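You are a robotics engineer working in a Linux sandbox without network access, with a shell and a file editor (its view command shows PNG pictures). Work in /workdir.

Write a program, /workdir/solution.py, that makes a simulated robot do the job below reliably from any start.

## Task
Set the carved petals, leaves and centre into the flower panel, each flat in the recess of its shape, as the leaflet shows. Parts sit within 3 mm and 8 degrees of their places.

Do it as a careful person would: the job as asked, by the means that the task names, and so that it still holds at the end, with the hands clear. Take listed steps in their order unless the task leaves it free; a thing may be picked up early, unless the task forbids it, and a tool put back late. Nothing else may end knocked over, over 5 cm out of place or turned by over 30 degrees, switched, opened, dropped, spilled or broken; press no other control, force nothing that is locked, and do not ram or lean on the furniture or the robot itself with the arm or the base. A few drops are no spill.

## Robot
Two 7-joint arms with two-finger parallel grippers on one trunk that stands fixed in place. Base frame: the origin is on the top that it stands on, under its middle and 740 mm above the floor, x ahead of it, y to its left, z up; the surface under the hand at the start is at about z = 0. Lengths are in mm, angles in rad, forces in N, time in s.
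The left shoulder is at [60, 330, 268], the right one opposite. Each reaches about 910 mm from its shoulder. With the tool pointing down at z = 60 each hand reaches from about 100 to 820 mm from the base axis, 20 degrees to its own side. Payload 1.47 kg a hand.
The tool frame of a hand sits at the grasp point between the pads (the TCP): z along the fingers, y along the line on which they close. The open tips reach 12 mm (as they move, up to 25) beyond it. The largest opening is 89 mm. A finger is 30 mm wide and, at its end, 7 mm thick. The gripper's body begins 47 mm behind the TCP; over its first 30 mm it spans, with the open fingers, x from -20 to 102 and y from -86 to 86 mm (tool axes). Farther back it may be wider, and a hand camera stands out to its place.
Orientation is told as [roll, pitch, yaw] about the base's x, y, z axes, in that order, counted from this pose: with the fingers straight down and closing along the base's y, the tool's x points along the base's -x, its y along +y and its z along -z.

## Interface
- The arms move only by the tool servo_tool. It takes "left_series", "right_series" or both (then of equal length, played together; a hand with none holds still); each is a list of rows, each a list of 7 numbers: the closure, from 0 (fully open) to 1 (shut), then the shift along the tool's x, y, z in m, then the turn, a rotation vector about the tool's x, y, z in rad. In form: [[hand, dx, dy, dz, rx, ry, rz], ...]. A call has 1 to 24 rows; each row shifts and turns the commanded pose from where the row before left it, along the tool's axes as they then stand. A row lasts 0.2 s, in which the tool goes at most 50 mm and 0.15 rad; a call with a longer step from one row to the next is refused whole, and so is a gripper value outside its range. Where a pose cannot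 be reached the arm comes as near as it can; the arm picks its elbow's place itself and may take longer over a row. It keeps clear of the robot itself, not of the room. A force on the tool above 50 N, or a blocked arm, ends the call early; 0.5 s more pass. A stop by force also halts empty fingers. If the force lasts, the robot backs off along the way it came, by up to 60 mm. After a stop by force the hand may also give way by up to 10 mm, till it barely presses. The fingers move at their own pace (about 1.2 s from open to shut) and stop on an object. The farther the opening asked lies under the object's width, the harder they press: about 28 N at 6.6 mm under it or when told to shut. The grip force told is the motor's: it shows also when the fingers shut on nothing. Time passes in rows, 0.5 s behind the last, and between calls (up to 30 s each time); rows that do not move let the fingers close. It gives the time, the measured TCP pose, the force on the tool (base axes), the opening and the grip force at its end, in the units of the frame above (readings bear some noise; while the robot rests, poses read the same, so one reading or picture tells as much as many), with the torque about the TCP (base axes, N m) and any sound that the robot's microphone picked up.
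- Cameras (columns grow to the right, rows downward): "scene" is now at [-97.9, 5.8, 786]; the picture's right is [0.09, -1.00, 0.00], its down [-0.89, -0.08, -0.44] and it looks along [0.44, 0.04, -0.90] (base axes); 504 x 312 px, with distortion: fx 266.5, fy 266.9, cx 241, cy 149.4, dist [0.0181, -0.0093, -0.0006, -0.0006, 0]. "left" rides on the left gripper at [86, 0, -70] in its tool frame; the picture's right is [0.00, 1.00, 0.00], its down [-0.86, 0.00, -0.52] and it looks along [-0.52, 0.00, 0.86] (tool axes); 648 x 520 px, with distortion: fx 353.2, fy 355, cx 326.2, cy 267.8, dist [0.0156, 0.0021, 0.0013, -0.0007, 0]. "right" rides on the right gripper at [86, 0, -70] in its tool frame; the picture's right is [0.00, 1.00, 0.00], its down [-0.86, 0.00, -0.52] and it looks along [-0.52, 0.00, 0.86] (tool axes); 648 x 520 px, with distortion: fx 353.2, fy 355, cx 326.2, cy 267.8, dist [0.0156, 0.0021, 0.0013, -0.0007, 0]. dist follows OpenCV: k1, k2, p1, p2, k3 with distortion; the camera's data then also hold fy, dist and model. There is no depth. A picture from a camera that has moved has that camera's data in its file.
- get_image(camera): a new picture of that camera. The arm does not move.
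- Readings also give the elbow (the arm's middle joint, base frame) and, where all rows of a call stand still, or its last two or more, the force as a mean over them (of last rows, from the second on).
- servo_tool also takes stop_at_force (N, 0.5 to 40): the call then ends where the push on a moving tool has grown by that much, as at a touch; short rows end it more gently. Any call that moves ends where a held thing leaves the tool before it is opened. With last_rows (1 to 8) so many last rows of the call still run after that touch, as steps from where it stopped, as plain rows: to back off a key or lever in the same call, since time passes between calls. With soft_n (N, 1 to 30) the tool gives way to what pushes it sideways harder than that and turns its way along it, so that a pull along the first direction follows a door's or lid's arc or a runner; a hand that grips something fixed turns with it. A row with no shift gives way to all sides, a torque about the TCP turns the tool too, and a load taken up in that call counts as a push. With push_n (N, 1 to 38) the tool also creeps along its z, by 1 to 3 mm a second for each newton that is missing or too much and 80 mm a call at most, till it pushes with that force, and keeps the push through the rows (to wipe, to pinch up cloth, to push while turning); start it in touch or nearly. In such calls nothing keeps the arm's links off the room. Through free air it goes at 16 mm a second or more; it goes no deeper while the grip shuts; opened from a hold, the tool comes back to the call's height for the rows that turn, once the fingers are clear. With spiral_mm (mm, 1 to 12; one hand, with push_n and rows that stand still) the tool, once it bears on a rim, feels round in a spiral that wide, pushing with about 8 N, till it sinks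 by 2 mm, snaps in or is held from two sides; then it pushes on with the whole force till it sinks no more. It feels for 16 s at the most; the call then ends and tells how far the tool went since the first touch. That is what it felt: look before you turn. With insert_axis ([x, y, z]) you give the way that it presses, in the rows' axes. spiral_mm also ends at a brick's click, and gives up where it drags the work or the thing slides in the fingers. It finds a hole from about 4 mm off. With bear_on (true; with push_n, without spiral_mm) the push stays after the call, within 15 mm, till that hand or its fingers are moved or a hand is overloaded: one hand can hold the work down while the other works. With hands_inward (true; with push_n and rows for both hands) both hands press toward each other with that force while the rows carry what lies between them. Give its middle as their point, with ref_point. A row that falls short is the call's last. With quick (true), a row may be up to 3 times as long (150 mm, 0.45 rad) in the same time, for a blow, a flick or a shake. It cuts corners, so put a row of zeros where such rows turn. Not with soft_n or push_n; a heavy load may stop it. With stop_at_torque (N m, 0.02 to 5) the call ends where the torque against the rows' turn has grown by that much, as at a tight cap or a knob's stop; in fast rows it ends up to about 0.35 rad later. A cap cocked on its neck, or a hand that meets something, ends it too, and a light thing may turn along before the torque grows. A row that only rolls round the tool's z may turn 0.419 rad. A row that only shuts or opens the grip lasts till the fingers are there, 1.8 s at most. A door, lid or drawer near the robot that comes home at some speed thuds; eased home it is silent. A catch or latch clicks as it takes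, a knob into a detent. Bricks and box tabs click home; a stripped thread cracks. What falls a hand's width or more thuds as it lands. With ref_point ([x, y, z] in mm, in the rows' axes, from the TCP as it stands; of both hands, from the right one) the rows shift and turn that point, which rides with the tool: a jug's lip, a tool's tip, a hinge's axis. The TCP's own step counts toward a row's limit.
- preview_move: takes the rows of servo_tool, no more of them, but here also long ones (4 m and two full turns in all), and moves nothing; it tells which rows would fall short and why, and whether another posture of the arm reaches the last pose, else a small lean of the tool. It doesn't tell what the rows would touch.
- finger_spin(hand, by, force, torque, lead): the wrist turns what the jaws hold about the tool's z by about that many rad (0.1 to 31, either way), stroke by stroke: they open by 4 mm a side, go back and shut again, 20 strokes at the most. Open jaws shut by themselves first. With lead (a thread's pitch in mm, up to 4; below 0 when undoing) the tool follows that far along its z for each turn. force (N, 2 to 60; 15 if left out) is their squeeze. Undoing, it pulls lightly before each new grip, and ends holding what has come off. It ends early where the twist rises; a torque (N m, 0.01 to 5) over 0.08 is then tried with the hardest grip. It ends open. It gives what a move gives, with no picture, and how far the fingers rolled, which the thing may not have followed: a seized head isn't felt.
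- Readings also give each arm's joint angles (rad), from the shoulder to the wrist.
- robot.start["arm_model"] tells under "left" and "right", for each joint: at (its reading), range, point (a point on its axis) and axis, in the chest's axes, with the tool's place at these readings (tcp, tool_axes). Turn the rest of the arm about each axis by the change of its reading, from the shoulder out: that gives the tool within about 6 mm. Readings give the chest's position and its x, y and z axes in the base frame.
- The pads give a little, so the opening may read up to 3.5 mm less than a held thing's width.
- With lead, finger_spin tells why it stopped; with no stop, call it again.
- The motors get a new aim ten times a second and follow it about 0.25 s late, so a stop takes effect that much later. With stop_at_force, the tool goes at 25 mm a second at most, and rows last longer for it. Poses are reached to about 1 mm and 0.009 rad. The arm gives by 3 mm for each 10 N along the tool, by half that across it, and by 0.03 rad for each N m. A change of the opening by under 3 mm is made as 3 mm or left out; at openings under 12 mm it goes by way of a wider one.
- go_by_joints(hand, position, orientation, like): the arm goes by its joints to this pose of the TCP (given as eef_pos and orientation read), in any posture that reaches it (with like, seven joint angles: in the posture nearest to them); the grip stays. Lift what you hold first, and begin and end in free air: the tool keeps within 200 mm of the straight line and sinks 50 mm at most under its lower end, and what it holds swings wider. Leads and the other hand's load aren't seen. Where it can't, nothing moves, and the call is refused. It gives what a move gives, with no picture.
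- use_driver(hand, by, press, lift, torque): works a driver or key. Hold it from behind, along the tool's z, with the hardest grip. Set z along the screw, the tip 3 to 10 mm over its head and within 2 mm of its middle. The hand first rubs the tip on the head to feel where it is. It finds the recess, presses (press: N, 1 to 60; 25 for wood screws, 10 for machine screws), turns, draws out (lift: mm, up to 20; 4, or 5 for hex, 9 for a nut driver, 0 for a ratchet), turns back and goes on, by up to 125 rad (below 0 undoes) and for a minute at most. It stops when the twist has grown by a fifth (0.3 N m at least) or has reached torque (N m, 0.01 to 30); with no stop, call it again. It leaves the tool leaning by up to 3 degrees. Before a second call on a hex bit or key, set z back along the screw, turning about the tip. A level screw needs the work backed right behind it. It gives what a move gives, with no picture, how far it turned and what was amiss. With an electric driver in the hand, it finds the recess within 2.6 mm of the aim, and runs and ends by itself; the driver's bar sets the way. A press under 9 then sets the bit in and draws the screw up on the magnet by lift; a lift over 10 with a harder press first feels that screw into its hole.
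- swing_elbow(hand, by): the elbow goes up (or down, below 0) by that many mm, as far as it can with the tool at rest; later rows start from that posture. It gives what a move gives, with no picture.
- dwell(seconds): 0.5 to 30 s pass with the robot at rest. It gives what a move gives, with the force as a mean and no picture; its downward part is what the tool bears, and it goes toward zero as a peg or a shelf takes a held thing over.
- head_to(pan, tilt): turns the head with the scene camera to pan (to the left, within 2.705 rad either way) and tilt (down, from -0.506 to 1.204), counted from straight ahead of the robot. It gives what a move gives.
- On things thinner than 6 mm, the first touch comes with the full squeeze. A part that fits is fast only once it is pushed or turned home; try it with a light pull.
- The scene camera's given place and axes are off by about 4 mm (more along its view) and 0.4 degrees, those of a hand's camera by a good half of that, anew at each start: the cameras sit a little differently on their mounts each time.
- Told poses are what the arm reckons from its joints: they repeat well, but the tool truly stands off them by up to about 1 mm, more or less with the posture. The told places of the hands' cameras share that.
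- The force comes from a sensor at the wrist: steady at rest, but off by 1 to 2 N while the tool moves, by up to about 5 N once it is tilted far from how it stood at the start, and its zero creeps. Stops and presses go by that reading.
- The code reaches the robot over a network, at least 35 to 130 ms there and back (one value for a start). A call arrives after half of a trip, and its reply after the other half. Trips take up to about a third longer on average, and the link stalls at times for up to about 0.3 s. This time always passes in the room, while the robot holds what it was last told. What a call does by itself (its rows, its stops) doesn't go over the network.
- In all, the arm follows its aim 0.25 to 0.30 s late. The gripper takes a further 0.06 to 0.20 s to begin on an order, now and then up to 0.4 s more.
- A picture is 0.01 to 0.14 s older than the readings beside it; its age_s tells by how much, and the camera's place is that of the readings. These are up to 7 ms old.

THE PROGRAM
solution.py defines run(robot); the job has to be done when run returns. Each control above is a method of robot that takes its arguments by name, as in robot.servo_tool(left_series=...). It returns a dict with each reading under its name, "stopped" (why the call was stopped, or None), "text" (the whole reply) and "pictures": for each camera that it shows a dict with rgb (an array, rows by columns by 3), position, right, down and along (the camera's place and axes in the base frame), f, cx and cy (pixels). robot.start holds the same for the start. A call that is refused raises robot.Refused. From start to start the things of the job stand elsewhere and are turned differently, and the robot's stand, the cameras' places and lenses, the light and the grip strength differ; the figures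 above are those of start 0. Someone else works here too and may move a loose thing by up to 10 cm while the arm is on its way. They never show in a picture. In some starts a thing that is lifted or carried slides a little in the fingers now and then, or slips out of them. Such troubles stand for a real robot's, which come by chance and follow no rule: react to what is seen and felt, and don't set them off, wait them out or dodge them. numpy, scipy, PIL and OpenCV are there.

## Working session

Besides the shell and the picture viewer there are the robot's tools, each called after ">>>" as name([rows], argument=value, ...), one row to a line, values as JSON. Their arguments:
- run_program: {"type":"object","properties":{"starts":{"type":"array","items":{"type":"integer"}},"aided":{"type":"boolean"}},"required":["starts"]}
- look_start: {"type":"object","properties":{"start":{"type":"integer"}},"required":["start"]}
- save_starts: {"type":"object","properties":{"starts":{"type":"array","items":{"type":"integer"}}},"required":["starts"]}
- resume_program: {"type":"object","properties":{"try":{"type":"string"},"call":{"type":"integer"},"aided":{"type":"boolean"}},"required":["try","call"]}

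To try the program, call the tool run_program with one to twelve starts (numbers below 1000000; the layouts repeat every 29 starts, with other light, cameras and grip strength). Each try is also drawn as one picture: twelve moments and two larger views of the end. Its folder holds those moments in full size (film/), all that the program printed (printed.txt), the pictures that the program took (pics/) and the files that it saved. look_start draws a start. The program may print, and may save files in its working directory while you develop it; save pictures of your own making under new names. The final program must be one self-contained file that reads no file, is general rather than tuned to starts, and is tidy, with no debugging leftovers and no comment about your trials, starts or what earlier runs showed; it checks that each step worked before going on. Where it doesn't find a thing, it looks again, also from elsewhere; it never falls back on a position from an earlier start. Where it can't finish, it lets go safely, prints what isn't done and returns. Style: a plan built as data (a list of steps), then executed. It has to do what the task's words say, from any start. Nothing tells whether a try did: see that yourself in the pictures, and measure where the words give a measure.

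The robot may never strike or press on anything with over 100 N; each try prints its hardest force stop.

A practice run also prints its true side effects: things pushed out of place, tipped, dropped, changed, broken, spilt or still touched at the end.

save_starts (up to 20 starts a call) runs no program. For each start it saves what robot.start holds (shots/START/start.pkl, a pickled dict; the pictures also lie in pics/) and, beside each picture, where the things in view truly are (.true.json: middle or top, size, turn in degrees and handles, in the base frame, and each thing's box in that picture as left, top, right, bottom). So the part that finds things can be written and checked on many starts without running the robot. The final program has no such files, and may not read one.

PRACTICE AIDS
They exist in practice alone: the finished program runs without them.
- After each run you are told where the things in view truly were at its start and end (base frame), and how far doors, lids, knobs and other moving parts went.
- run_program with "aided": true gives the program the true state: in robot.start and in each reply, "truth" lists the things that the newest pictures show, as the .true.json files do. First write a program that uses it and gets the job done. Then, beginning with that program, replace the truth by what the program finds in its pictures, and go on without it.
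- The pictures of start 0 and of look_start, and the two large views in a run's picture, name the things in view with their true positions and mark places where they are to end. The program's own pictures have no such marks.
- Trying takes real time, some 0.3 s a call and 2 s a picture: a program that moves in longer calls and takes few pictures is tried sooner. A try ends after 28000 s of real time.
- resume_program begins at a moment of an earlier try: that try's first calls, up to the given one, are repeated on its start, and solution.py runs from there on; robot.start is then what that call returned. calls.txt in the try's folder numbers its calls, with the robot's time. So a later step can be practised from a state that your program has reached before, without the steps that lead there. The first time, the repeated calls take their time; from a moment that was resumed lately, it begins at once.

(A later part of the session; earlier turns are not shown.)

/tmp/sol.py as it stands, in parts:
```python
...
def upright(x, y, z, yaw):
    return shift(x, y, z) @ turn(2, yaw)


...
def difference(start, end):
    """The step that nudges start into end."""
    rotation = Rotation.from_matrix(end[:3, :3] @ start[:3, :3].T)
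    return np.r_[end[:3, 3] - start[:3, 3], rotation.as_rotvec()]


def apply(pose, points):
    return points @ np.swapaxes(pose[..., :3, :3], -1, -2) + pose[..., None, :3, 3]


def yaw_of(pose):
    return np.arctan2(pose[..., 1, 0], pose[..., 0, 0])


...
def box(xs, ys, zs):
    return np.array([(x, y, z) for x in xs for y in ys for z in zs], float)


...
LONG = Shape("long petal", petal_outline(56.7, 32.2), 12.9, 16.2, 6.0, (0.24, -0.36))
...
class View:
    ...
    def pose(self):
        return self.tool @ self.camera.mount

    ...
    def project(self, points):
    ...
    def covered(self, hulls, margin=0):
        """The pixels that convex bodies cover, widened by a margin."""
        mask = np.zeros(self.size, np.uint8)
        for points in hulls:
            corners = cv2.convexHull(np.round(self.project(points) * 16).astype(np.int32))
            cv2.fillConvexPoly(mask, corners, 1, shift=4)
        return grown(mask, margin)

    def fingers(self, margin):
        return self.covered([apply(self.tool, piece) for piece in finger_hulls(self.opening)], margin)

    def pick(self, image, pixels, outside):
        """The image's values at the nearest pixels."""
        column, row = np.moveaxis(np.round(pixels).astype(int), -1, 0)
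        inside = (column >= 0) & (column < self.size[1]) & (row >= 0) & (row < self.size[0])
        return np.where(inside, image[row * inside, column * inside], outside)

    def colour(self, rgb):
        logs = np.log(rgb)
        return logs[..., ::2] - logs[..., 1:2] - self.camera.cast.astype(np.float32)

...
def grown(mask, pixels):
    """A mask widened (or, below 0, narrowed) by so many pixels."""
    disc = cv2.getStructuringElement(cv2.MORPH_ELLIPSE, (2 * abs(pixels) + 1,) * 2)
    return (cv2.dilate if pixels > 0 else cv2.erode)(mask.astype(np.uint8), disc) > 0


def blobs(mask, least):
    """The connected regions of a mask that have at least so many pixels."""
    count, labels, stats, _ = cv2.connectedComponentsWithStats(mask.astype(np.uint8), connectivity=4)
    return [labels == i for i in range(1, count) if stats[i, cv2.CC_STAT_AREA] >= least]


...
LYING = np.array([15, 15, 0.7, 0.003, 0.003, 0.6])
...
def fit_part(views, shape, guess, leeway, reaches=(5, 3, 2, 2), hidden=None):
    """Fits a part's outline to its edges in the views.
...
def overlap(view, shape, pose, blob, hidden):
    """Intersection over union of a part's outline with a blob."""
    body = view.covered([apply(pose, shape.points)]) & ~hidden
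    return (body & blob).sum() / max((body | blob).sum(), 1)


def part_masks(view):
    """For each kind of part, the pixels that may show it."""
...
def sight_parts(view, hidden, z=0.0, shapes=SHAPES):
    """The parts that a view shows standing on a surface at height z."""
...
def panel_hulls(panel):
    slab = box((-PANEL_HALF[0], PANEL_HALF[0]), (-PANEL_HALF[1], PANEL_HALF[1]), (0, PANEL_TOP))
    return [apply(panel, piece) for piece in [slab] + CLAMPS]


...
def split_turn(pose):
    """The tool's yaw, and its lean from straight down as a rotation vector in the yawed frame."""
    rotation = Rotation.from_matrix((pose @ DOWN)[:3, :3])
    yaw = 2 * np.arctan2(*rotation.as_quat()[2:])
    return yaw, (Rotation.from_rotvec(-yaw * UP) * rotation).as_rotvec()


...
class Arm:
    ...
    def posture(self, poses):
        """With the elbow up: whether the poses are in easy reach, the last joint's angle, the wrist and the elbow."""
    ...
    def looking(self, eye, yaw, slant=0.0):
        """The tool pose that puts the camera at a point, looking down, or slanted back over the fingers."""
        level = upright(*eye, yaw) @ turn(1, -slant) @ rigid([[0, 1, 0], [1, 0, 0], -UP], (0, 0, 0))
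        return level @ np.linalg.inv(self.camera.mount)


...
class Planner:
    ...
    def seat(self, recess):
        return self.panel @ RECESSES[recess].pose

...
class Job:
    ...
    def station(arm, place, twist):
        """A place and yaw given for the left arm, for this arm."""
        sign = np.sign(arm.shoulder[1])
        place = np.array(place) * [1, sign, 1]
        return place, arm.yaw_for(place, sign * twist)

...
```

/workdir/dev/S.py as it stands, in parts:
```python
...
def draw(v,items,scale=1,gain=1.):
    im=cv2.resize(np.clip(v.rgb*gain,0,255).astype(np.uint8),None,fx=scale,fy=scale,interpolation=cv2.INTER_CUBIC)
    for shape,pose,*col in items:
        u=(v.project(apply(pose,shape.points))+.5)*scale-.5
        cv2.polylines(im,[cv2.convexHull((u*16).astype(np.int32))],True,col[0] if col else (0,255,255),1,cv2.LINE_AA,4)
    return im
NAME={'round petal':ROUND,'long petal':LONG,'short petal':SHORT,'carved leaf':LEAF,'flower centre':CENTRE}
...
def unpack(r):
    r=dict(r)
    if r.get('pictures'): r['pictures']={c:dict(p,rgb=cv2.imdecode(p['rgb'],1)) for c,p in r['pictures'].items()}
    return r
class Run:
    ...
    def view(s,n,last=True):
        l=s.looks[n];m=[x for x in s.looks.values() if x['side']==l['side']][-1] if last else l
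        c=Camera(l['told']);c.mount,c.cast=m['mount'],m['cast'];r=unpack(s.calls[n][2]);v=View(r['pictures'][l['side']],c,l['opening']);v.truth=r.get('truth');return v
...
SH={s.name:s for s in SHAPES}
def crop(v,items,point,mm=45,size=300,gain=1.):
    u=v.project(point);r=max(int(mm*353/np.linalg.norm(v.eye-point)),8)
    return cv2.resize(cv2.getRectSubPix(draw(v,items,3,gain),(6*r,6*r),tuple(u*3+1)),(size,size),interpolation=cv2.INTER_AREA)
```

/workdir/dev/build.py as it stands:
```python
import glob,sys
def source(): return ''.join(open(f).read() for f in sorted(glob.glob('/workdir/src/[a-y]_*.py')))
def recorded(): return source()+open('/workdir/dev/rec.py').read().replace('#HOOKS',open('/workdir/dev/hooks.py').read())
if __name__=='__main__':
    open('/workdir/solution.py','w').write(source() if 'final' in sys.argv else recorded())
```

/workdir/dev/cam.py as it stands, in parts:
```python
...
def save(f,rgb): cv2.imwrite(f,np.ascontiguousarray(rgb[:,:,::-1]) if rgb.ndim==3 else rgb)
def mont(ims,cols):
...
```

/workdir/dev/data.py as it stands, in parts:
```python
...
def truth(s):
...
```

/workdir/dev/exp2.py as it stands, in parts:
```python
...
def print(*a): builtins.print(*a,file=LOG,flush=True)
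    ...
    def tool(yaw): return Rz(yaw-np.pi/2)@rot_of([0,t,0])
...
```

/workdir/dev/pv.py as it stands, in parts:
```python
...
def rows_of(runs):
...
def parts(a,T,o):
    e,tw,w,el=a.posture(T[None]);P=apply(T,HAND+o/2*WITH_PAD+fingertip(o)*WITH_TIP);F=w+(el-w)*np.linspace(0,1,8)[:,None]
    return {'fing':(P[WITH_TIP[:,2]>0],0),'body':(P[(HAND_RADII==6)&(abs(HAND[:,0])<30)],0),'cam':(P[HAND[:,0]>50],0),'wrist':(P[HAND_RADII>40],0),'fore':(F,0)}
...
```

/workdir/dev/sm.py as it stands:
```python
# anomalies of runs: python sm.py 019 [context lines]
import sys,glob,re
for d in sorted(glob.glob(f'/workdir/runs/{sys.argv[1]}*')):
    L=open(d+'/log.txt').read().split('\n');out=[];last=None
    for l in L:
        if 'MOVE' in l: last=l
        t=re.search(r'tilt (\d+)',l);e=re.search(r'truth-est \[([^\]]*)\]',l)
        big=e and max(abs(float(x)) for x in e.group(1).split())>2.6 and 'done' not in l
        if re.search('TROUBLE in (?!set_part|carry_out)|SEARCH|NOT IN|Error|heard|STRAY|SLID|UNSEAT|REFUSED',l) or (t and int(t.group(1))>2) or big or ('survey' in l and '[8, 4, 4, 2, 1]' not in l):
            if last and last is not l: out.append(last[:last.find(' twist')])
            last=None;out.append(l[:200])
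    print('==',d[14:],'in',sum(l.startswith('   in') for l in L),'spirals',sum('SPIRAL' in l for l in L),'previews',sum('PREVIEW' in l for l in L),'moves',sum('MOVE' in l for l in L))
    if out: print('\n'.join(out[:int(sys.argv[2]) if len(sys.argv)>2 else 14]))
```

```bash
cd /workdir/dev && export OMP_NUM_THREADS=1 OPENBLAS_NUM_THREADS=1 && python - <<'EOF'
from pv import *
import collections
D=rows_of(['/workdir/runs/020_start1'])
print(collections.Counter(d['why'] for d in D))
# boundary samples: the pose just before the first failing row
for name,c in(('own',(60,-330)),('other',(60,330)),('mast',(0,0))):
    X=[]
    for i,d in enumerate(D):
        if not d['bad'] or 'meet' not in d['why'] or D[i-1]['n']!=d['n'] or np.linalg.norm(d['T'][:2,3]-D[i-1]['T'][:2,3])>10: continue
        T=d['T']
        if min(((60,-330),(60,330),(0,0)),key=lambda q:np.linalg.norm(T[:2,3]-q))!=c: continue
        row=['other' in d['why']]
        for p,_ in parts(d['arm'],T,45).values():
            r=np.linalg.norm(p[:,:2]-c,axis=1);row+=[r.min(),p[r.argmin(),2]]
        X.append(row)
    X=np.array(X);print(name,len(X),'cols otherarm | fing r z | body | cam | wrist | fore')
    if len(X): print(X[np.argsort(X[:,1])][::max(1,len(X)//20)].round().astype(int))
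EOF
```

```text
Counter({'': 7001, "the arm would meet the robot's body": 284, 'the arm would meet the other arm': 185})
own 88 cols otherarm | fing r z | body | cam | wrist | fore
[[  0  52  18  92  83 155  37 133 106  12 522]
 [  0  57  18  89  83 155  37 135 106   9 522]
 [  0  60  82  91 151 159 114 130 180   1 417]
 [  0  62  49 110 114 167  68 142 137   9 483]
 [  0  63  84  88 149 156 103 139 172   1 453]
 [  0  64  18  92  83 159  37 141 106   2 523]
 [  0  65 122  59 149 123 103 121 172   5 412]
 [  0  68  49 113 114 173  68 148 137   1 485]
 [  0  69  18  81  83 149  37 137 106   9 522]
 [  0  70  18 118  83 176  37 150 106   6 523]
 [  0  71  87  70 116  56 185 129 143  18 405]
 [  0  72  49  99 114 166  68 149 137   1 485]
 [  0  72  18 123  83 176  37 152 106   7 523]
 [  0  73  47 109 116 176  79 143 145   5 443]
 [  0  74  82  99 151 170 114 142 180  17 422]
 [  0  75  47 103 116 173  79 145 145   2 444]
 [  0  77  47  88 116 161  79 140 145  10 442]
 [  0  78  47 120 116 180  79 147 145   2 445]
 [  0  80  49 105 114 173  68 157 137  10 487]
 [  0  81  49 109 114 176  68 159 137  13 487]
 [  0  86 120  74 144  87 172 136 162   9 449]
 [  0  87  56  76  83 133  37 137 106   7 479]]
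other 134 cols otherarm | fing r z | body | cam | wrist | fore
[[  0  57  18  89  83 155  37 136 106 226 251]
 [  0  66  16 104  85 169  48 136 114 212 259]
 [  0  69  18  84  83 153  37 140 106 219 260]
 [  0  72 123  61 151 126 114 121 180 232 320]
 [  0  75  14 105  87 173  60 130 121 181 273]
 [  0  77  57  73  85 144  48 132 114 185 241]
 [  0  83  95  64 165  87 196 113 162 186 318]
 [  1  85 122  72 153  78 160 125 192 179 331]
 [  1  91 123  83 153  75 212 140 187 200 348]
 [  1 101  80 119 153 194 126 156 187 262 309]
 [  1 107  53  90  85 162  85 140 128 200 280]
 [  1 110  84 103 116  44 116 138 159 185 311]
 [  1 115  53  97  85 149  85 146 128 238 280]
 [  1 116 116  97 174 176 193 131 345 139 351]
 [  1 119  53 116  85 197  85 142 128 184 280]
 [  1 122  84 105 116 116 116 155 159 240 311]
 [  1 122 119 106 151 175 151 156 194 241 346]
 [  1 124  53 106  85 152  85 154 128 229 280]
 [  1 127  53 114  85 193  85 159 128 237 280]
 [  1 130  53 121  85 203  85 161 128 236 280]
 [  1 137  53 131  85 213  85 164 128 234 280]
 [  0 145 119 146 151  62 151 162 194 188 346]
 [  0 157   9 161  85  70  85 172 128 205 280]]
mast 98 cols otherarm | fing r z | body | cam | wrist | fore
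[[  0  14 123  12 153  21 198  61 187 111 325]
 [  0  26  84  12 116  94 116  60 159  73 311]
 [  0  29  84  57 149 122 103 103 172 143 326]
 [  0  30 111  22 166  20 126  33 187  46 355]
 [  0  32 122  12 181  77 139  61 192  60 354]
 [  0  34  84  32 116  15 116  64 159 133 311]
 [  0  35  53  22  85 104  85  69 128  95 280]
 [  0  37  84  19 116  83 116  66 159  74 311]
 [  0  39  19  78  78  20 134 127  96 175 255]
 [  0  40  87  36 114 103  68  97 137 150 303]
 [  0  42  12  54  87 127  73  79 126  87 287]
 [  0  42  76  25 145  62 163  72 152  49 351]
 [  0  44  45  69 118 139  91  99 152  91 352]
 [  0  44  80  52 100  39 167 115 108 187 253]
 [  0  45  49  87 114 149  68 126 137 141 369]
 [  0  47  47  93 116 148  79 115 145 165 300]
 [  0  49   9  61  85 126  85  64 128  71 280]
 [  0  51   9  65  85 127  85  65 128  69 280]
 [  0  53   9  71  85 128  85  68 128 128 280]
 [  0  55  84  61 116  18 116  71 159  81 311]
 [  0  64  48  74 108 124 127  37 279  81 272]
 [  0  71  84  75 116  21 116  88 159  87 311]
 [  0  99   9 103  85  25  85 114 128 115 280]
 [  0 112  38  90  89 145 133  22 246  68 271]
 [  0 131  45 113 100  33  77  74 266 109 276]]
```

```bash
cd /workdir/dev && export OMP_NUM_THREADS=1 OPENBLAS_NUM_THREADS=1 && cat > pv2.py <<'EOF'
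from pv import *
from scipy.optimize import minimize
D=rows_of(['/workdir/runs/020_start1'])
CS=np.array(((60,-330),(60,330),(0,0)));rng=np.random.default_rng(0)
keep=[d for i,d in enumerate(D) if i and D[i-1]['n']==d['n'] and np.linalg.norm(d['T'][:2,3]-D[i-1]['T'][:2,3])<32 and (not d['bad'] or np.linalg.norm(d['T'][:2,3]-D[i-1]['T'][:2,3])<10)]
T=np.array([d['T'] for d in keep]);bad=np.array([d['bad'] for d in keep]);oth=np.array(['other' in d['why'] for d in keep]);col=np.linalg.norm(T[:,None,:2,3]-CS,axis=2).argmin(1)
def fit(Ts,y,c,K):
    def sp(x):
        x=x.reshape(K,4);P=np.r_[x[:,:3],x[:,:3]*[1,-1,1]];R=np.r_[x[:,3],x[:,3]]
        return (np.linalg.norm(apply(Ts,P)[...,:2]-c,axis=2)-R).min(1)
    w=np.where(y,6,1)
    loss=lambda x:(w*np.logaddexp(0,np.where(y,1,-1)*sp(x)/3)).sum()+1e-4*(x.reshape(K,4)[:,:2]**2).sum()
    best=min((minimize(loss,np.c_[rng.uniform(-20,90,K),rng.uniform(0,40,K),rng.uniform(-150,20,K),rng.uniform(60,130,K)].ravel(),method='L-BFGS-B') for _ in range(6)),key=lambda r:r.fun)
    s=sp(best.x);print(K,'loss %.0f'%best.fun,best.x.reshape(K,4).round().tolist(),'bad pct',np.percentile(s[y],[50,90,100]).round(),'ok min',np.percentile(s[~y],[0,1,3]).round())
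if __name__=='__main__':
  for k,name in enumerate(('own','other','mast')):
    m=(col==k);print(name,m.sum(),bad[m].sum())
    for K in(1,2,3): fit(T[m],bad[m],CS[k],K)
EOF
timeout 550 python pv2.py
```

```text
own 2199 88
1 loss 383 [[4.0, 14.0, -38.0, 126.0]] bad pct [-8.  1.  7.] ok min [-21.  -9.  -2.]
2 loss 371 [[5.0, 16.0, -26.0, 121.0], [27.0, 40.0, -135.0, 113.0]] bad pct [-8.  1.  6.] ok min [-20.  -8.  -3.]
3 loss 341 [[-14.0, 23.0, -4.0, 94.0], [-0.0, -0.0, -76.0, 68.0], [4.0, 54.0, -45.0, 93.0]] bad pct [-8.  0.  5.] ok min [-16.  -8.  -2.]
other 1126 134
1 loss 1127 [[4.0, -0.0, -111.0, 170.0]] bad pct [-10.   4.  13.] ok min [-42. -31. -22.]
2 loss 908 [[9.0, 2.0, -49.0, 139.0], [1.0, 0.0, -168.0, 172.0]] bad pct [-9.  1. 14.] ok min [-46. -31. -19.]
3 loss 886 [[5.0, -5.0, -19.0, 121.0], [-18.0, 20.0, -161.0, 148.0], [11.0, 0.0, -132.0, 165.0]] bad pct [-9.  2. 13.] ok min [-41. -29. -18.]
mast 2437 98
1 loss 1293 [[8.0, 0.0, -44.0, 97.0]] bad pct [-9. 11. 37.] ok min [-44. -21. -10.]
2 loss 730 [[29.0, -0.0, -163.0, 76.0], [4.0, 18.0, -3.0, 76.0]] bad pct [-7.  4. 16.] ok min [-40. -14.  -6.]
3 loss 488 [[96.0, -9.0, -111.0, 26.0], [8.0, 0.0, -175.0, 62.0], [1.0, 23.0, -3.0, 72.0]] bad pct [-7.  2. 15.] ok min [-25. -10.  -3.]
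```

```bash
cd /workdir/dev && export OMP_NUM_THREADS=1 OPENBLAS_NUM_THREADS=1
python - <<'EOF'
from S import *
R=Run('019_start4');ns=[n for n in R.looks if n>255];print(ns)
pan=[n for n in R.notes if n['kind']=='survey'][0]['panel'];ims=[]
for n in ns[1:4]:
    v=R.view(n);hid=v.fingers(6)|v.covered(panel_hulls(pan),1)
    S_=sight_parts(v,hid);print(n,R.looks[n]['side'],v.tool[:3,3],[(s.shape.name,s.pose[:2,3],round(np.degrees(yaw_of(s.pose))),round(s.score,2)) for s in S_])
    ims.append(cv2.resize(draw(v,[(s.shape,s.pose) for s in S_]),None,fx=.6,fy=.6))
save('o.png',mont(ims,3))
EOF
```

```text
[258, 263, 266, 269, 272, 275, 278]
263 left [157.59 -68.73  96.02] [('long petal', array([159.91, -74.69]), -91, np.float64(0.61)), ('short petal', array([ 99.58, 121.01]), -100, np.float64(0.95)), ('centre', array([172.84,   5.68]), 0, np.float64(0.98))]
266 left [159.65 -69.44  97.32] [('long petal', array([159.82, -74.5 ]), -91, np.float64(0.66)), ('short petal', array([ 99.58, 121.53]), -100, np.float64(0.95)), ('centre', array([172.8 ,   6.08]), 0, np.float64(0.97))]
269 left [158.92 -70.51  98.13] [('long petal', array([159.66, -74.59]), -91, np.float64(0.63)), ('short petal', array([ 99.43, 120.75]), -100, np.float64(0.95)), ('centre', array([172.6 ,   5.76]), 0, np.float64(0.98))]
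```

View /workdir/dev/o.png

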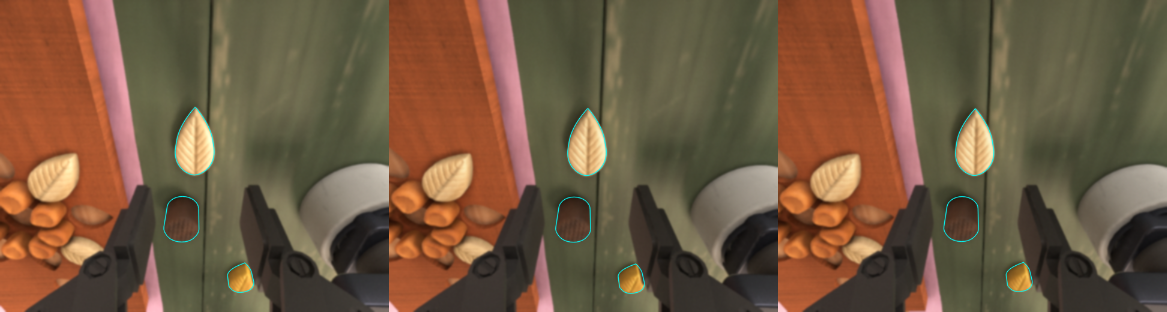

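```bash
cd /workdir/dev && export OMP_NUM_THREADS=1 OPENBLAS_NUM_THREADS=1 && cat > miss.py <<'EOF'
from S import *
def missed(run,ims):
    R=Run(run);sv=[n for n in R.notes if n['kind']=='survey'][0];V=[R.view(n) for n in R.looks if n<=sv['n']]
    T={}
    for v in V:
        for t in v.truth or []:
            if t['name'] in NAME: T[tuple(t['centre'])]=t
    for c,t in T.items():
        if any(np.linalg.norm(p[:2,3]-c[:2])<12 for _,p in sv['loose']): continue
        sh=NAME[t['name']];P=upright(*c[:2],0,np.radians(t['yaw']));print(run,t['name'],c)
        for i,v in enumerate(V):
            hid=v.fingers(6)|v.covered(panel_hulls(sv['panel']),1)
            if v.pick(hid,v.project(np.array(c,float)),True): continue
            f=fit_part([v],sh,P,LYING,hidden=[hid]);m=part_masks(v)[sh]&~hid;body=v.covered([apply(f.pose,sh.points)])
            b=[b for b in blobs(m,20) if (b&body).any()];b=max(b,key=lambda b:(b&body).sum()) if b else m&False
            print('  ',i,'agree %.2f seen %.2f'%f[1:],'blob',b.sum(),'iou %.2f'%overlap(v,sh,f.pose,grown(b,1),hid),'dist %.0f'%np.linalg.norm(v.eye-c))
            if len(ims)<12 and f.agreement>.5: ims.append(crop(v,[(sh,f.pose)],np.array(c,float),55,200))
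if __name__=='__main__':
    ims=[]
    for r in sys.argv[1:]: missed(r,ims)
    save('o.png',mont(ims,6))
EOF
python miss.py 019_start4 019_start5 019_start6
```

```text
019_start4 short petal (190.0, 339.0, 8.0)
   4 agree 1.00 seen 0.49 blob 505 iou 0.95 dist 624
019_start5 round petal (220.0, -331.0, 10.0)
019_start5 long petal (228.0, 335.0, 8.0)
019_start6 round petal (275.0, -311.0, 10.0)
   4 agree 1.00 seen 0.54 blob 187 iou 0.84 dist 473
```

View /workdir/dev/o.png

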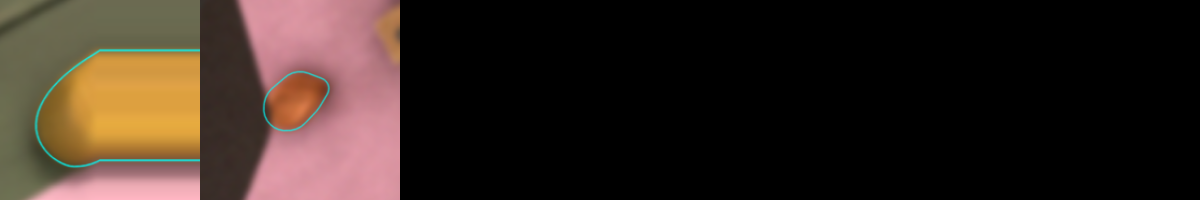

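```bash
cd /workdir/dev && export OMP_NUM_THREADS=1 OPENBLAS_NUM_THREADS=1 && cat > cov.py <<'EOF'
from S import *
import copy,data
R=Run('019_start4');v0=R.view(sorted(R.looks)[0])
job=Job(type('F',(),dict(start=unpack(R.calls[0][2])))())
G=np.stack(np.meshgrid(np.arange(-100,850,5.),np.arange(-900,900,5.),[8],indexing='ij'),-1)[:,:,0]
mask=grown(v0.fingers(6)|~grown(np.pad(np.ones((518,646),bool),1),-1),20)
def cover(st):
    N=np.zeros(G.shape[:2])
    for a in job.arms:
        for eye,tw in st:
            T=a.looking(*job.station(a,eye,tw));v=copy.copy(v0);v.tool=T;v.camera=a.camera
            e,t,w,el=a.posture(T[None])
            if a.side=='left': print(eye,tw,'easy',e[0],'twist %.2f'%t[0],'tcp',T[:3,3].round(),'span %.0f'%np.linalg.norm(w[0]-a.shoulder))
            N+=~v.pick(mask,v.project(G),True)&(np.linalg.norm(G-v.eye,axis=2)<560)
    return N
ims=[]
for st in eval(sys.argv[1]):
    N=cover(st);im=np.dstack([np.minimum(N,4)*60]*3).astype(np.uint8)
    for s in range(29):
        for t in data.truth(s):
            if t['name'] in NAME: cv2.circle(im,(int((t['centre'][1]+900)/5),int((t['centre'][0]+100)/5)),1,(255,0,0),-1)
    ims.append(cv2.resize(im[::-1,::-1],None,fx=1.6,fy=1.6))
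save('o.png',mont(ims,2))
EOF
python - <<'EOF'
import data
t=data.truth(0);print(type(t),list(t)[:1] if not isinstance(t,dict) else list(t.items())[:1])
EOF
python cov.py "[SURVEY,SECOND_SURVEY,[((215, 110, 435), 1.7), ((570, 130, 435), 0.0), ((570, 460, 435), 0.0), ((300,330,435),1.7), ((230, 530, 435), -1.7)],[((215, 110, 435), 1.7), ((570, 130, 435), 0.0), ((570, 460, 435), 0.0), ((230, 530, 435), -1.7),((380,330,435),0)]]"
```

```text
<class 'list'> [{'name': 'round petal', 'centre': [505.0, -386.0, 10.0], 'size': [26.0, 23.0, 21.0], 'yaw': 164.0, 'tilt': 0, 'foot_top_z': [0.0, 21.0]}]
(215, 110, 435) 1.7 easy True twist 2.23 tcp [247. 128. 330.] span 396
(570, 130, 435) 0.0 easy True twist -0.00 tcp [535. 143. 330.] span 395
(570, 460, 435) 0.0 easy True twist -0.00 tcp [534. 450. 330.] span 378
(230, 530, 435) -1.7 easy True twist -2.24 tcp [261. 510. 330.] span 393
(300, 20, 435) 1.2 easy True twist 1.74 tcp [319.  52. 330.] span 403
(620, 250, 435) 0.0 easy True twist -0.00 tcp [583. 255. 330.] span 409
(420, 620, 435) -0.8 easy True twist -1.30 tcp [417. 583. 330.] span 395
(120, 560, 435) -1.9 easy True twist -2.40 tcp [157. 563. 330.] span 399
(215, 110, 435) 1.7 easy True twist 2.23 tcp [247. 128. 330.] span 396
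(570, 130, 435) 0.0 easy True twist -0.00 tcp [535. 143. 330.] span 395
(570, 460, 435) 0.0 easy True twist -0.00 tcp [534. 450. 330.] span 378
(300, 330, 435) 1.7 easy True twist 2.27 tcp [304. 367. 330.] span 381
(230, 530, 435) -1.7 easy True twist -2.24 tcp [261. 510. 330.] span 393
(215, 110, 435) 1.7 easy True twist 2.23 tcp [247. 128. 330.] span 396
(570, 130, 435) 0.0 easy True twist -0.00 tcp [535. 143. 330.] span 395
(570, 460, 435) 0.0 easy True twist -0.00 tcp [534. 450. 330.] span 378
(230, 530, 435) -1.7 easy True twist -2.24 tcp [261. 510. 330.] span 393
(380, 330, 435) 0 easy True twist -0.00 tcp [343. 329. 330.] span 251
```

View /workdir/dev/o.png

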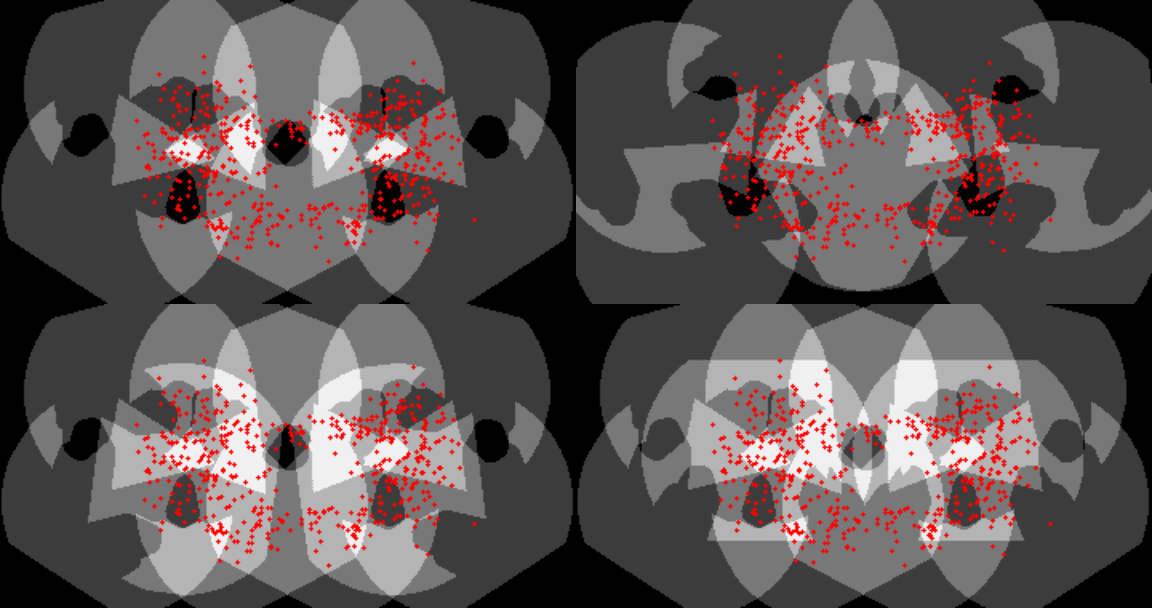

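```bash
cd /workdir/dev && export OMP_NUM_THREADS=1 OPENBLAS_NUM_THREADS=1 && cat > cov2.py <<'EOF'
from S import *
import copy
R=Run('019_start4');v0=R.view(sorted(R.looks)[0])
job=Job(type('F',(),dict(start=unpack(R.calls[0][2])))());a=job.arms[0]
G=box(np.arange(-20,760,15.),np.arange(-705,706,15.),[8]).reshape(-1,95,3)
W=np.where((G[...,0]>30)&(G[...,0]<680)&(abs(G[...,1])<600),1,.15)*(np.hypot(G[...,0]-60,abs(G[...,1])-330)>65)*(np.hypot(G[...,0],G[...,1])>70)
mask=grown(v0.fingers(6)|~grown(np.pad(np.ones((518,646),bool),1),-1),22)
C=[];M=[]
for x,y,tw in product(range(150,660,50),range(30,640,50),(-1.7,-.9,0,.9,1.7)):
    T=a.looking(*job.station(a,(x,y,435),tw));e,t,w,el=a.posture(T[None])
    if not e[0] or abs(t[0])>2.3 or not 270<np.linalg.norm(w[0]-a.shoulder)<560 or np.hypot(x,y)<240 or (y<100 and x<300): continue
    v=copy.copy(v0);v.tool=T;v.camera=a.camera
    ok=~v.pick(mask,v.project(G),True)&(np.linalg.norm(G-v.eye,axis=2)<540)
    # shadow of own column
    c=np.array([60,330.]);d=G[...,:2]-v.eye[:2];s=np.clip(((c-v.eye[:2])*d).sum(-1)/(d*d).sum(-1),0,1);ok&=np.linalg.norm(v.eye[:2]+s[...,None]*d-c,axis=-1)>65
    C.append(((x,y,435),tw));M.append(ok*1+ok[:,::-1])
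M=np.array(M,np.int8);pen=np.array([10,1.5,.2]+[0]*30);rng=np.random.default_rng(0)
def best(K,ban=()):
    res=[]
    for _ in range(6):
        s=list(rng.integers(len(M),size=K))
        for it in range(4*K):
            i=it%K;N=M[s].sum(0)-M[s[i]];c=(pen[N+M]*W).sum((1,2));c[list(ban)]=1e9;s[i]=c.argmin()
        res.append((c.min(),s))
    c,s=min(res);N=M[s].sum(0);print(K,round(c),'uncovered',((N==0)&(W==1)).sum(),'once',((N==1)&(W==1)).sum(),sorted(C[i] for i in s));return s
best(5);s=best(6)
best(5,[i for i,c in enumerate(C) if any(np.hypot(c[0][0]-C[j][0][0],c[0][1]-C[j][0][1])<80 for j in s)])
EOF
python cov2.py
```

```text
5 872 uncovered 0 once 156 [((250, 130, 435), 1.7), ((250, 430, 435), -0.9), ((350, 380, 435), -1.7), ((500, 80, 435), -0.9), ((500, 430, 435), 0)]
6 468 uncovered 0 once 56 [((200, 480, 435), -0.9), ((250, 130, 435), 1.7), ((250, 430, 435), 0.9), ((450, 530, 435), 0.9), ((500, 80, 435), 0), ((500, 380, 435), 0)]
5 1103 uncovered 8 once 204 [((250, 230, 435), 0.9), ((250, 580, 435), -1.7), ((350, 80, 435), -1.7), ((350, 430, 435), -0.9), ((600, 380, 435), 0)]/workdir/dev/cov2.py:15: RuntimeWarning: invalid value encountered in divide
  c=np.array([60,330.]);d=G[...,:2]-v.eye[:2];s=np.clip(((c-v.eye[:2])*d).sum(-1)/(d*d).sum(-1),0,1);ok&=np.linalg.norm(v.eye[:2]+s[...,None]*d-c,axis=-1)>65
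```

```bash
cd /workdir/dev && export OMP_NUM_THREADS=1 OPENBLAS_NUM_THREADS=1 && cat b5.py b7.py | cut -c1-220; python - <<'EOF'
from S import *
R=Run('019_start4');v=R.view(263);hid=v.fingers(6)
f=fit_part([v],LONG,upright(160,-74.6,0,-1.59),LYING);print(f[1:])
m=part_masks(v)[LONG];u=v.project(np.array([160,-74.6,8]))
c=v.colour(v.rgb);x,y=u.astype(int);sl=np.s_[y-70:y+70,x-50:x+50]
print(v.rgb[y-40:y+41:20,x+10],c[y-40:y+41:20,x+10],v.camera.cast)
save('o.png',cv2.resize(np.hstack([np.clip(v.rgb[sl],0,255).astype(np.uint8),np.dstack([m[sl]*np.uint8(255)]*3)]),None,fx=2,fy=2))
EOF
```

```text
from S import *
TT=pickle.load(open('truth.pkl','rb'));PP=pickle.load(open('panels.pkl','rb'))
def loaded(s):
    V=survey(s);q,c=PP[s]
    for v,(m,_) in zip(V[:2],c): v.camera.mount=m
    return V,q
if __name__=='__main__':
  allS={}
  for s in range(29):
    V,q=loaded(s);t=time.time();S=[]
    for i,v in enumerate(V): S+=[(x.shape.name,x.pose,x.score,i) for x in sight_parts(v,v.fingers(8)|v.covered(panel_hulls(q),3))]
    allS[s]=S;T=[t for t in TT[s] if t['name'] in NAME]
    used=set();msg=[];n=[]
    for t in T:
        m=[j for j,x in enumerate(S) if x[0]==NAME[t['name']].name and np.hypot(*(x[1][:2,3]-t['centre'][:2]))<10];used|=set(m)
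        b=max([S[j][2] for j in m],default=0);n.append(len(m))
        if m and t['name']!='flower centre':
            e=abs(wrap(yaw_of(S[max(m,key=lambda j:S[j][2])][1])-np.radians(t['yaw'])))
            if e>.2: msg.append('YAW %s %s %.2f'%(t['name'][:5],t['centre'][:2],e))
        if b<.78: msg.append('WEAK %s %s %.2f'%(t['name'][:5],t['centre'][:2],b))
    for j,x in enumerate(S):
        if j not in used and x[2]>.6 and not (x[0][:2] in('le','ce') and sum(y[0]==x[0] and gap(y[1],x[1])<10 for y in S)>1): msg.append('+%s(%d,%d)%.2f/%d'%(x[0][:2],*x[1][:2,3],x[2],x[3]))
    if msg: print(s,len(T),min(n),' '.join(msg)[:400])
  pickle.dump(allS,open('sight.pkl','wb'))
from S import *
from b5 import loaded
import os
A=pickle.load(open('/workdir/dev/sight.pkl','rb'))
def parts_of(s):
    P=[]
    for n,pose,sc,i in sorted(A[s],key=lambda x:-x[2]):
        if sc>.74 and all(gap(pose,q)>20 for _,q in P): P.append((SH[n],pose))
    return P
POSTS=[MAST]+base_posts((60,330,268))+base_posts((60,-330,268))
def top(room,P):
    H=(room.filled*(np.arange(35)*8+8)).max(2);im=cv2.applyColorMap((H*255/280).astype(np.uint8),cv2.COLORMAP_TURBO)[...,::-1].copy();im[H==0]=0
    im=cv2.resize(im,None,fx=1.5,fy=1.5,interpolation=0)
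    for sh,p in P: cv2.circle(im,(int((p[1,3]+900)*.3),int((p[0,3]+120)*.3)),4,(255,255,255),-1)
    return im
def room_of(s):
    f=f'/tmp/room{s}.pkl';P=parts_of(s)
    if not os.path.exists(f):
        V,q=loaded(s);pickle.dump((q,Room(V,panel_hulls(q)+[apply(p,sh.points) for sh,p in P],POSTS)),open(f,'wb'))
    return (*pickle.load(open(f,'rb')),P)
(np.float64(0.93), np.float64(1.0))
[[253.29 213.44 152.87]
 [248.53 199.97 138.58]
 [239.24 190.91 130.46]
 [237.14 184.68 122.96]
 [247.99 198.8  135.7 ]] [[ 0.13 -0.27]
 [ 0.18 -0.31]
 [ 0.19 -0.32]
 [ 0.21 -0.35]
 [ 0.18 -0.32]] [ 0.04 -0.06]
```

View /workdir/dev/o.png

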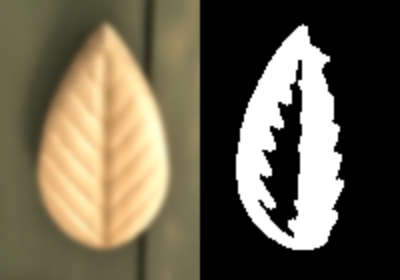

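```bash
cd /workdir/dev && export OMP_NUM_THREADS=1 OPENBLAS_NUM_THREADS=1 && grep -A6 "^#254" ../runs/019_start7/log.txt | cut -c1-170; cat > ins.py <<'EOF'
from S import *
import re
X=[]
for d in sorted(glob.glob('/workdir/runs/'+sys.argv[1]+'*')):
    R=Run(d[14:]);N=R.notes
    for i,n in enumerate(N):
        if n['kind']!='in': continue
        s=n['side'];seat=n['target']@np.linalg.inv(n['held']);k=n['n'];zs=[]
        while 'push_n' in R.calls[k][1]: zs.append(R.calls[k][2][s+'_eef_pos'][2]-seat[2,3]);k-=1
        zs.append(R.calls[k][2][s+'_eef_pos'][2]-seat[2,3])
        d_=difference(seat,n['tool']);lat=upright(0,0,0,split_turn(seat)[0])[:3,:3].T@d_[:3]
        X.append((d[14:],n['n'],n['shape'],s,zs[::-1],lat,np.degrees(d_[3:])))
for sh in SH:
    L=[x for x in X if x[2]==sh]
    if L: A=np.array([x[5] for x in L]);print(sh,len(L),'stages',np.bincount([len(x[4]) for x in L])[1:],'mean',A.mean(0),'sd',A.std(0),'zmin/max',A[:,2].min().round(1),A[:,2].max().round(1))
for r in sorted({(x[0],x[3]) for x in X}):
    A=np.array([x[5] for x in X if (x[0],x[3])==r]);print(r,len(A),A.mean(0),A.std(0))
for x in X:
    if x[5][2]>1.2 or abs(x[6]).max()>2.5: print(x[:3],np.round(x[4],1),x[5],x[6])
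EOF
python ins.py 019
```

```text
#254 t416 MOVE left long petal (103.0 110.6 0.0 y86.4 t0.0) -> 10 w33.2 o51 lean [  0. -10.] twist -0.02/0.39 j3 0.82 (3s) truth-est [ 0.   1.4 -0.1] yaw -0.4 tilt 0
   hold [0.0 0.7 0.0 | -0.0 0.0 0.1] w 32.7 truth-est [-0.3  0.6  0.1] yaw 0.7 tilt 0
   hold [-0.1 -0.1 0.0 | 0.0 -0.0 0.1] w 32.7 truth-est [0.2 0.9 0.4] yaw 0.1 tilt 0
   in t431 [-0.4 0.8 2.4 | -0.0 0.1 -0.2] 
   done truth-est [-0.7  1.5  2.7] yaw 1.0 tilt 8
#272 t446 MOVE right long petal (220.1 418.1 0.0 y97.2 t0.0) -> 11 w32.2 o50 lean [-0. 20.] twist -0.48/-0.02 j3 0.80 (5s) truth-est [-1.1  0.9 -0.1] yaw -0.2 tilt 0
   hold [-0.3 0.1 0.0 | -0.0 -0.0 0.2] w 32.0 truth-est [0.6 0.2 0.1] yaw -0.2 tilt 0
round petal 47 stages [13  8 26] mean [ 0.41 -0.21 -0.19] sd [0.81 0.62 0.54] zmin/max -1.3 1.6
long petal 19 stages [7 4 8] mean [-0.12 -0.23  0.1 ] sd [0.98 0.43 0.81] zmin/max -0.7 2.4
short petal 14 stages [4 2 8] mean [ 0.13 -0.37 -0.1 ] sd [0.83 0.77 0.46] zmin/max -0.6 1.3
leaf 6 stages [2 2 2] mean [ 0.07 -0.31  0.4 ] sd [0.89 0.71 0.72] zmin/max -0.4 1.7
centre 3 stages [1 0 2] mean [ 0.63 -0.7  -0.6 ] sd [0.77 0.28 0.43] zmin/max -1.2 -0.2
('019_start4', 'left') 6 [ 0.74 -0.21 -0.1 ] [0.85 0.41 0.18]
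('019_start4', 'right') 5 [ 0.83  0.64 -0.32] [0.37 0.78 0.28]
('019_start5', 'left') 2 [ 1.17 -0.83 -0.5 ] [0.19 0.12 0.1 ]
('019_start5', 'right') 5 [-0.24 -0.62  0.64] [0.28 0.42 0.65]
('019_start6', 'left') 10 [ 0.07 -0.15 -0.12] [0.68 0.39 0.22]
('019_start6', 'right') 9 [ 0.41 -0.33 -0.21] [0.73 0.6  0.5 ]
('019_start7', 'left') 8 [ 0.04 -0.46  0.07] [0.44 0.28 0.93]
('019_start7', 'right') 6 [ 0.58 -0.22 -0.83] [0.39 0.52 0.36]
('019_start8', 'left') 4 [-1.77  0.15 -0.32] [0.37 0.49 0.13]
('019_start8', 'right') 15 [-0.26 -0.76 -0.07] [0.48 0.64 0.7 ]
('019_start9', 'left') 7 [-0.02 -0.11  0.11] [0.53 0.25 0.56]
('019_start9', 'right') 12 [1.2  0.03 0.1 ] [0.77 0.5  0.69]
('019_start5', 139, 'round petal') [5.6 1.6] [-0.55 -0.47  1.6 ] [ 0.38  0.04 -0.21]
('019_start7', 264, 'long petal') [3.5 2.4] [-0.59 -0.63  2.4 ] [-0.03  0.14 -0.25]
('019_start8', 220, 'round petal') [4.9 1.5] [-0.53 -0.57  1.5 ] [ 0.   -0.   -0.19]
('019_start8', 438, 'leaf') [5.  1.7] [ 0.64 -1.35  1.7 ] [-0.09 -0.16  0.33]
('019_start9', 258, 'long petal') [4.4 2.8 2. ] [1.88 0.56 2.  ] [ 0.63 -0.07 -0.55]
('019_start9', 344, 'short petal') [5.8 5.8 1.3] [-0.86 -0.52  1.3 ] [ 0.4  -0.28  0.29]
```

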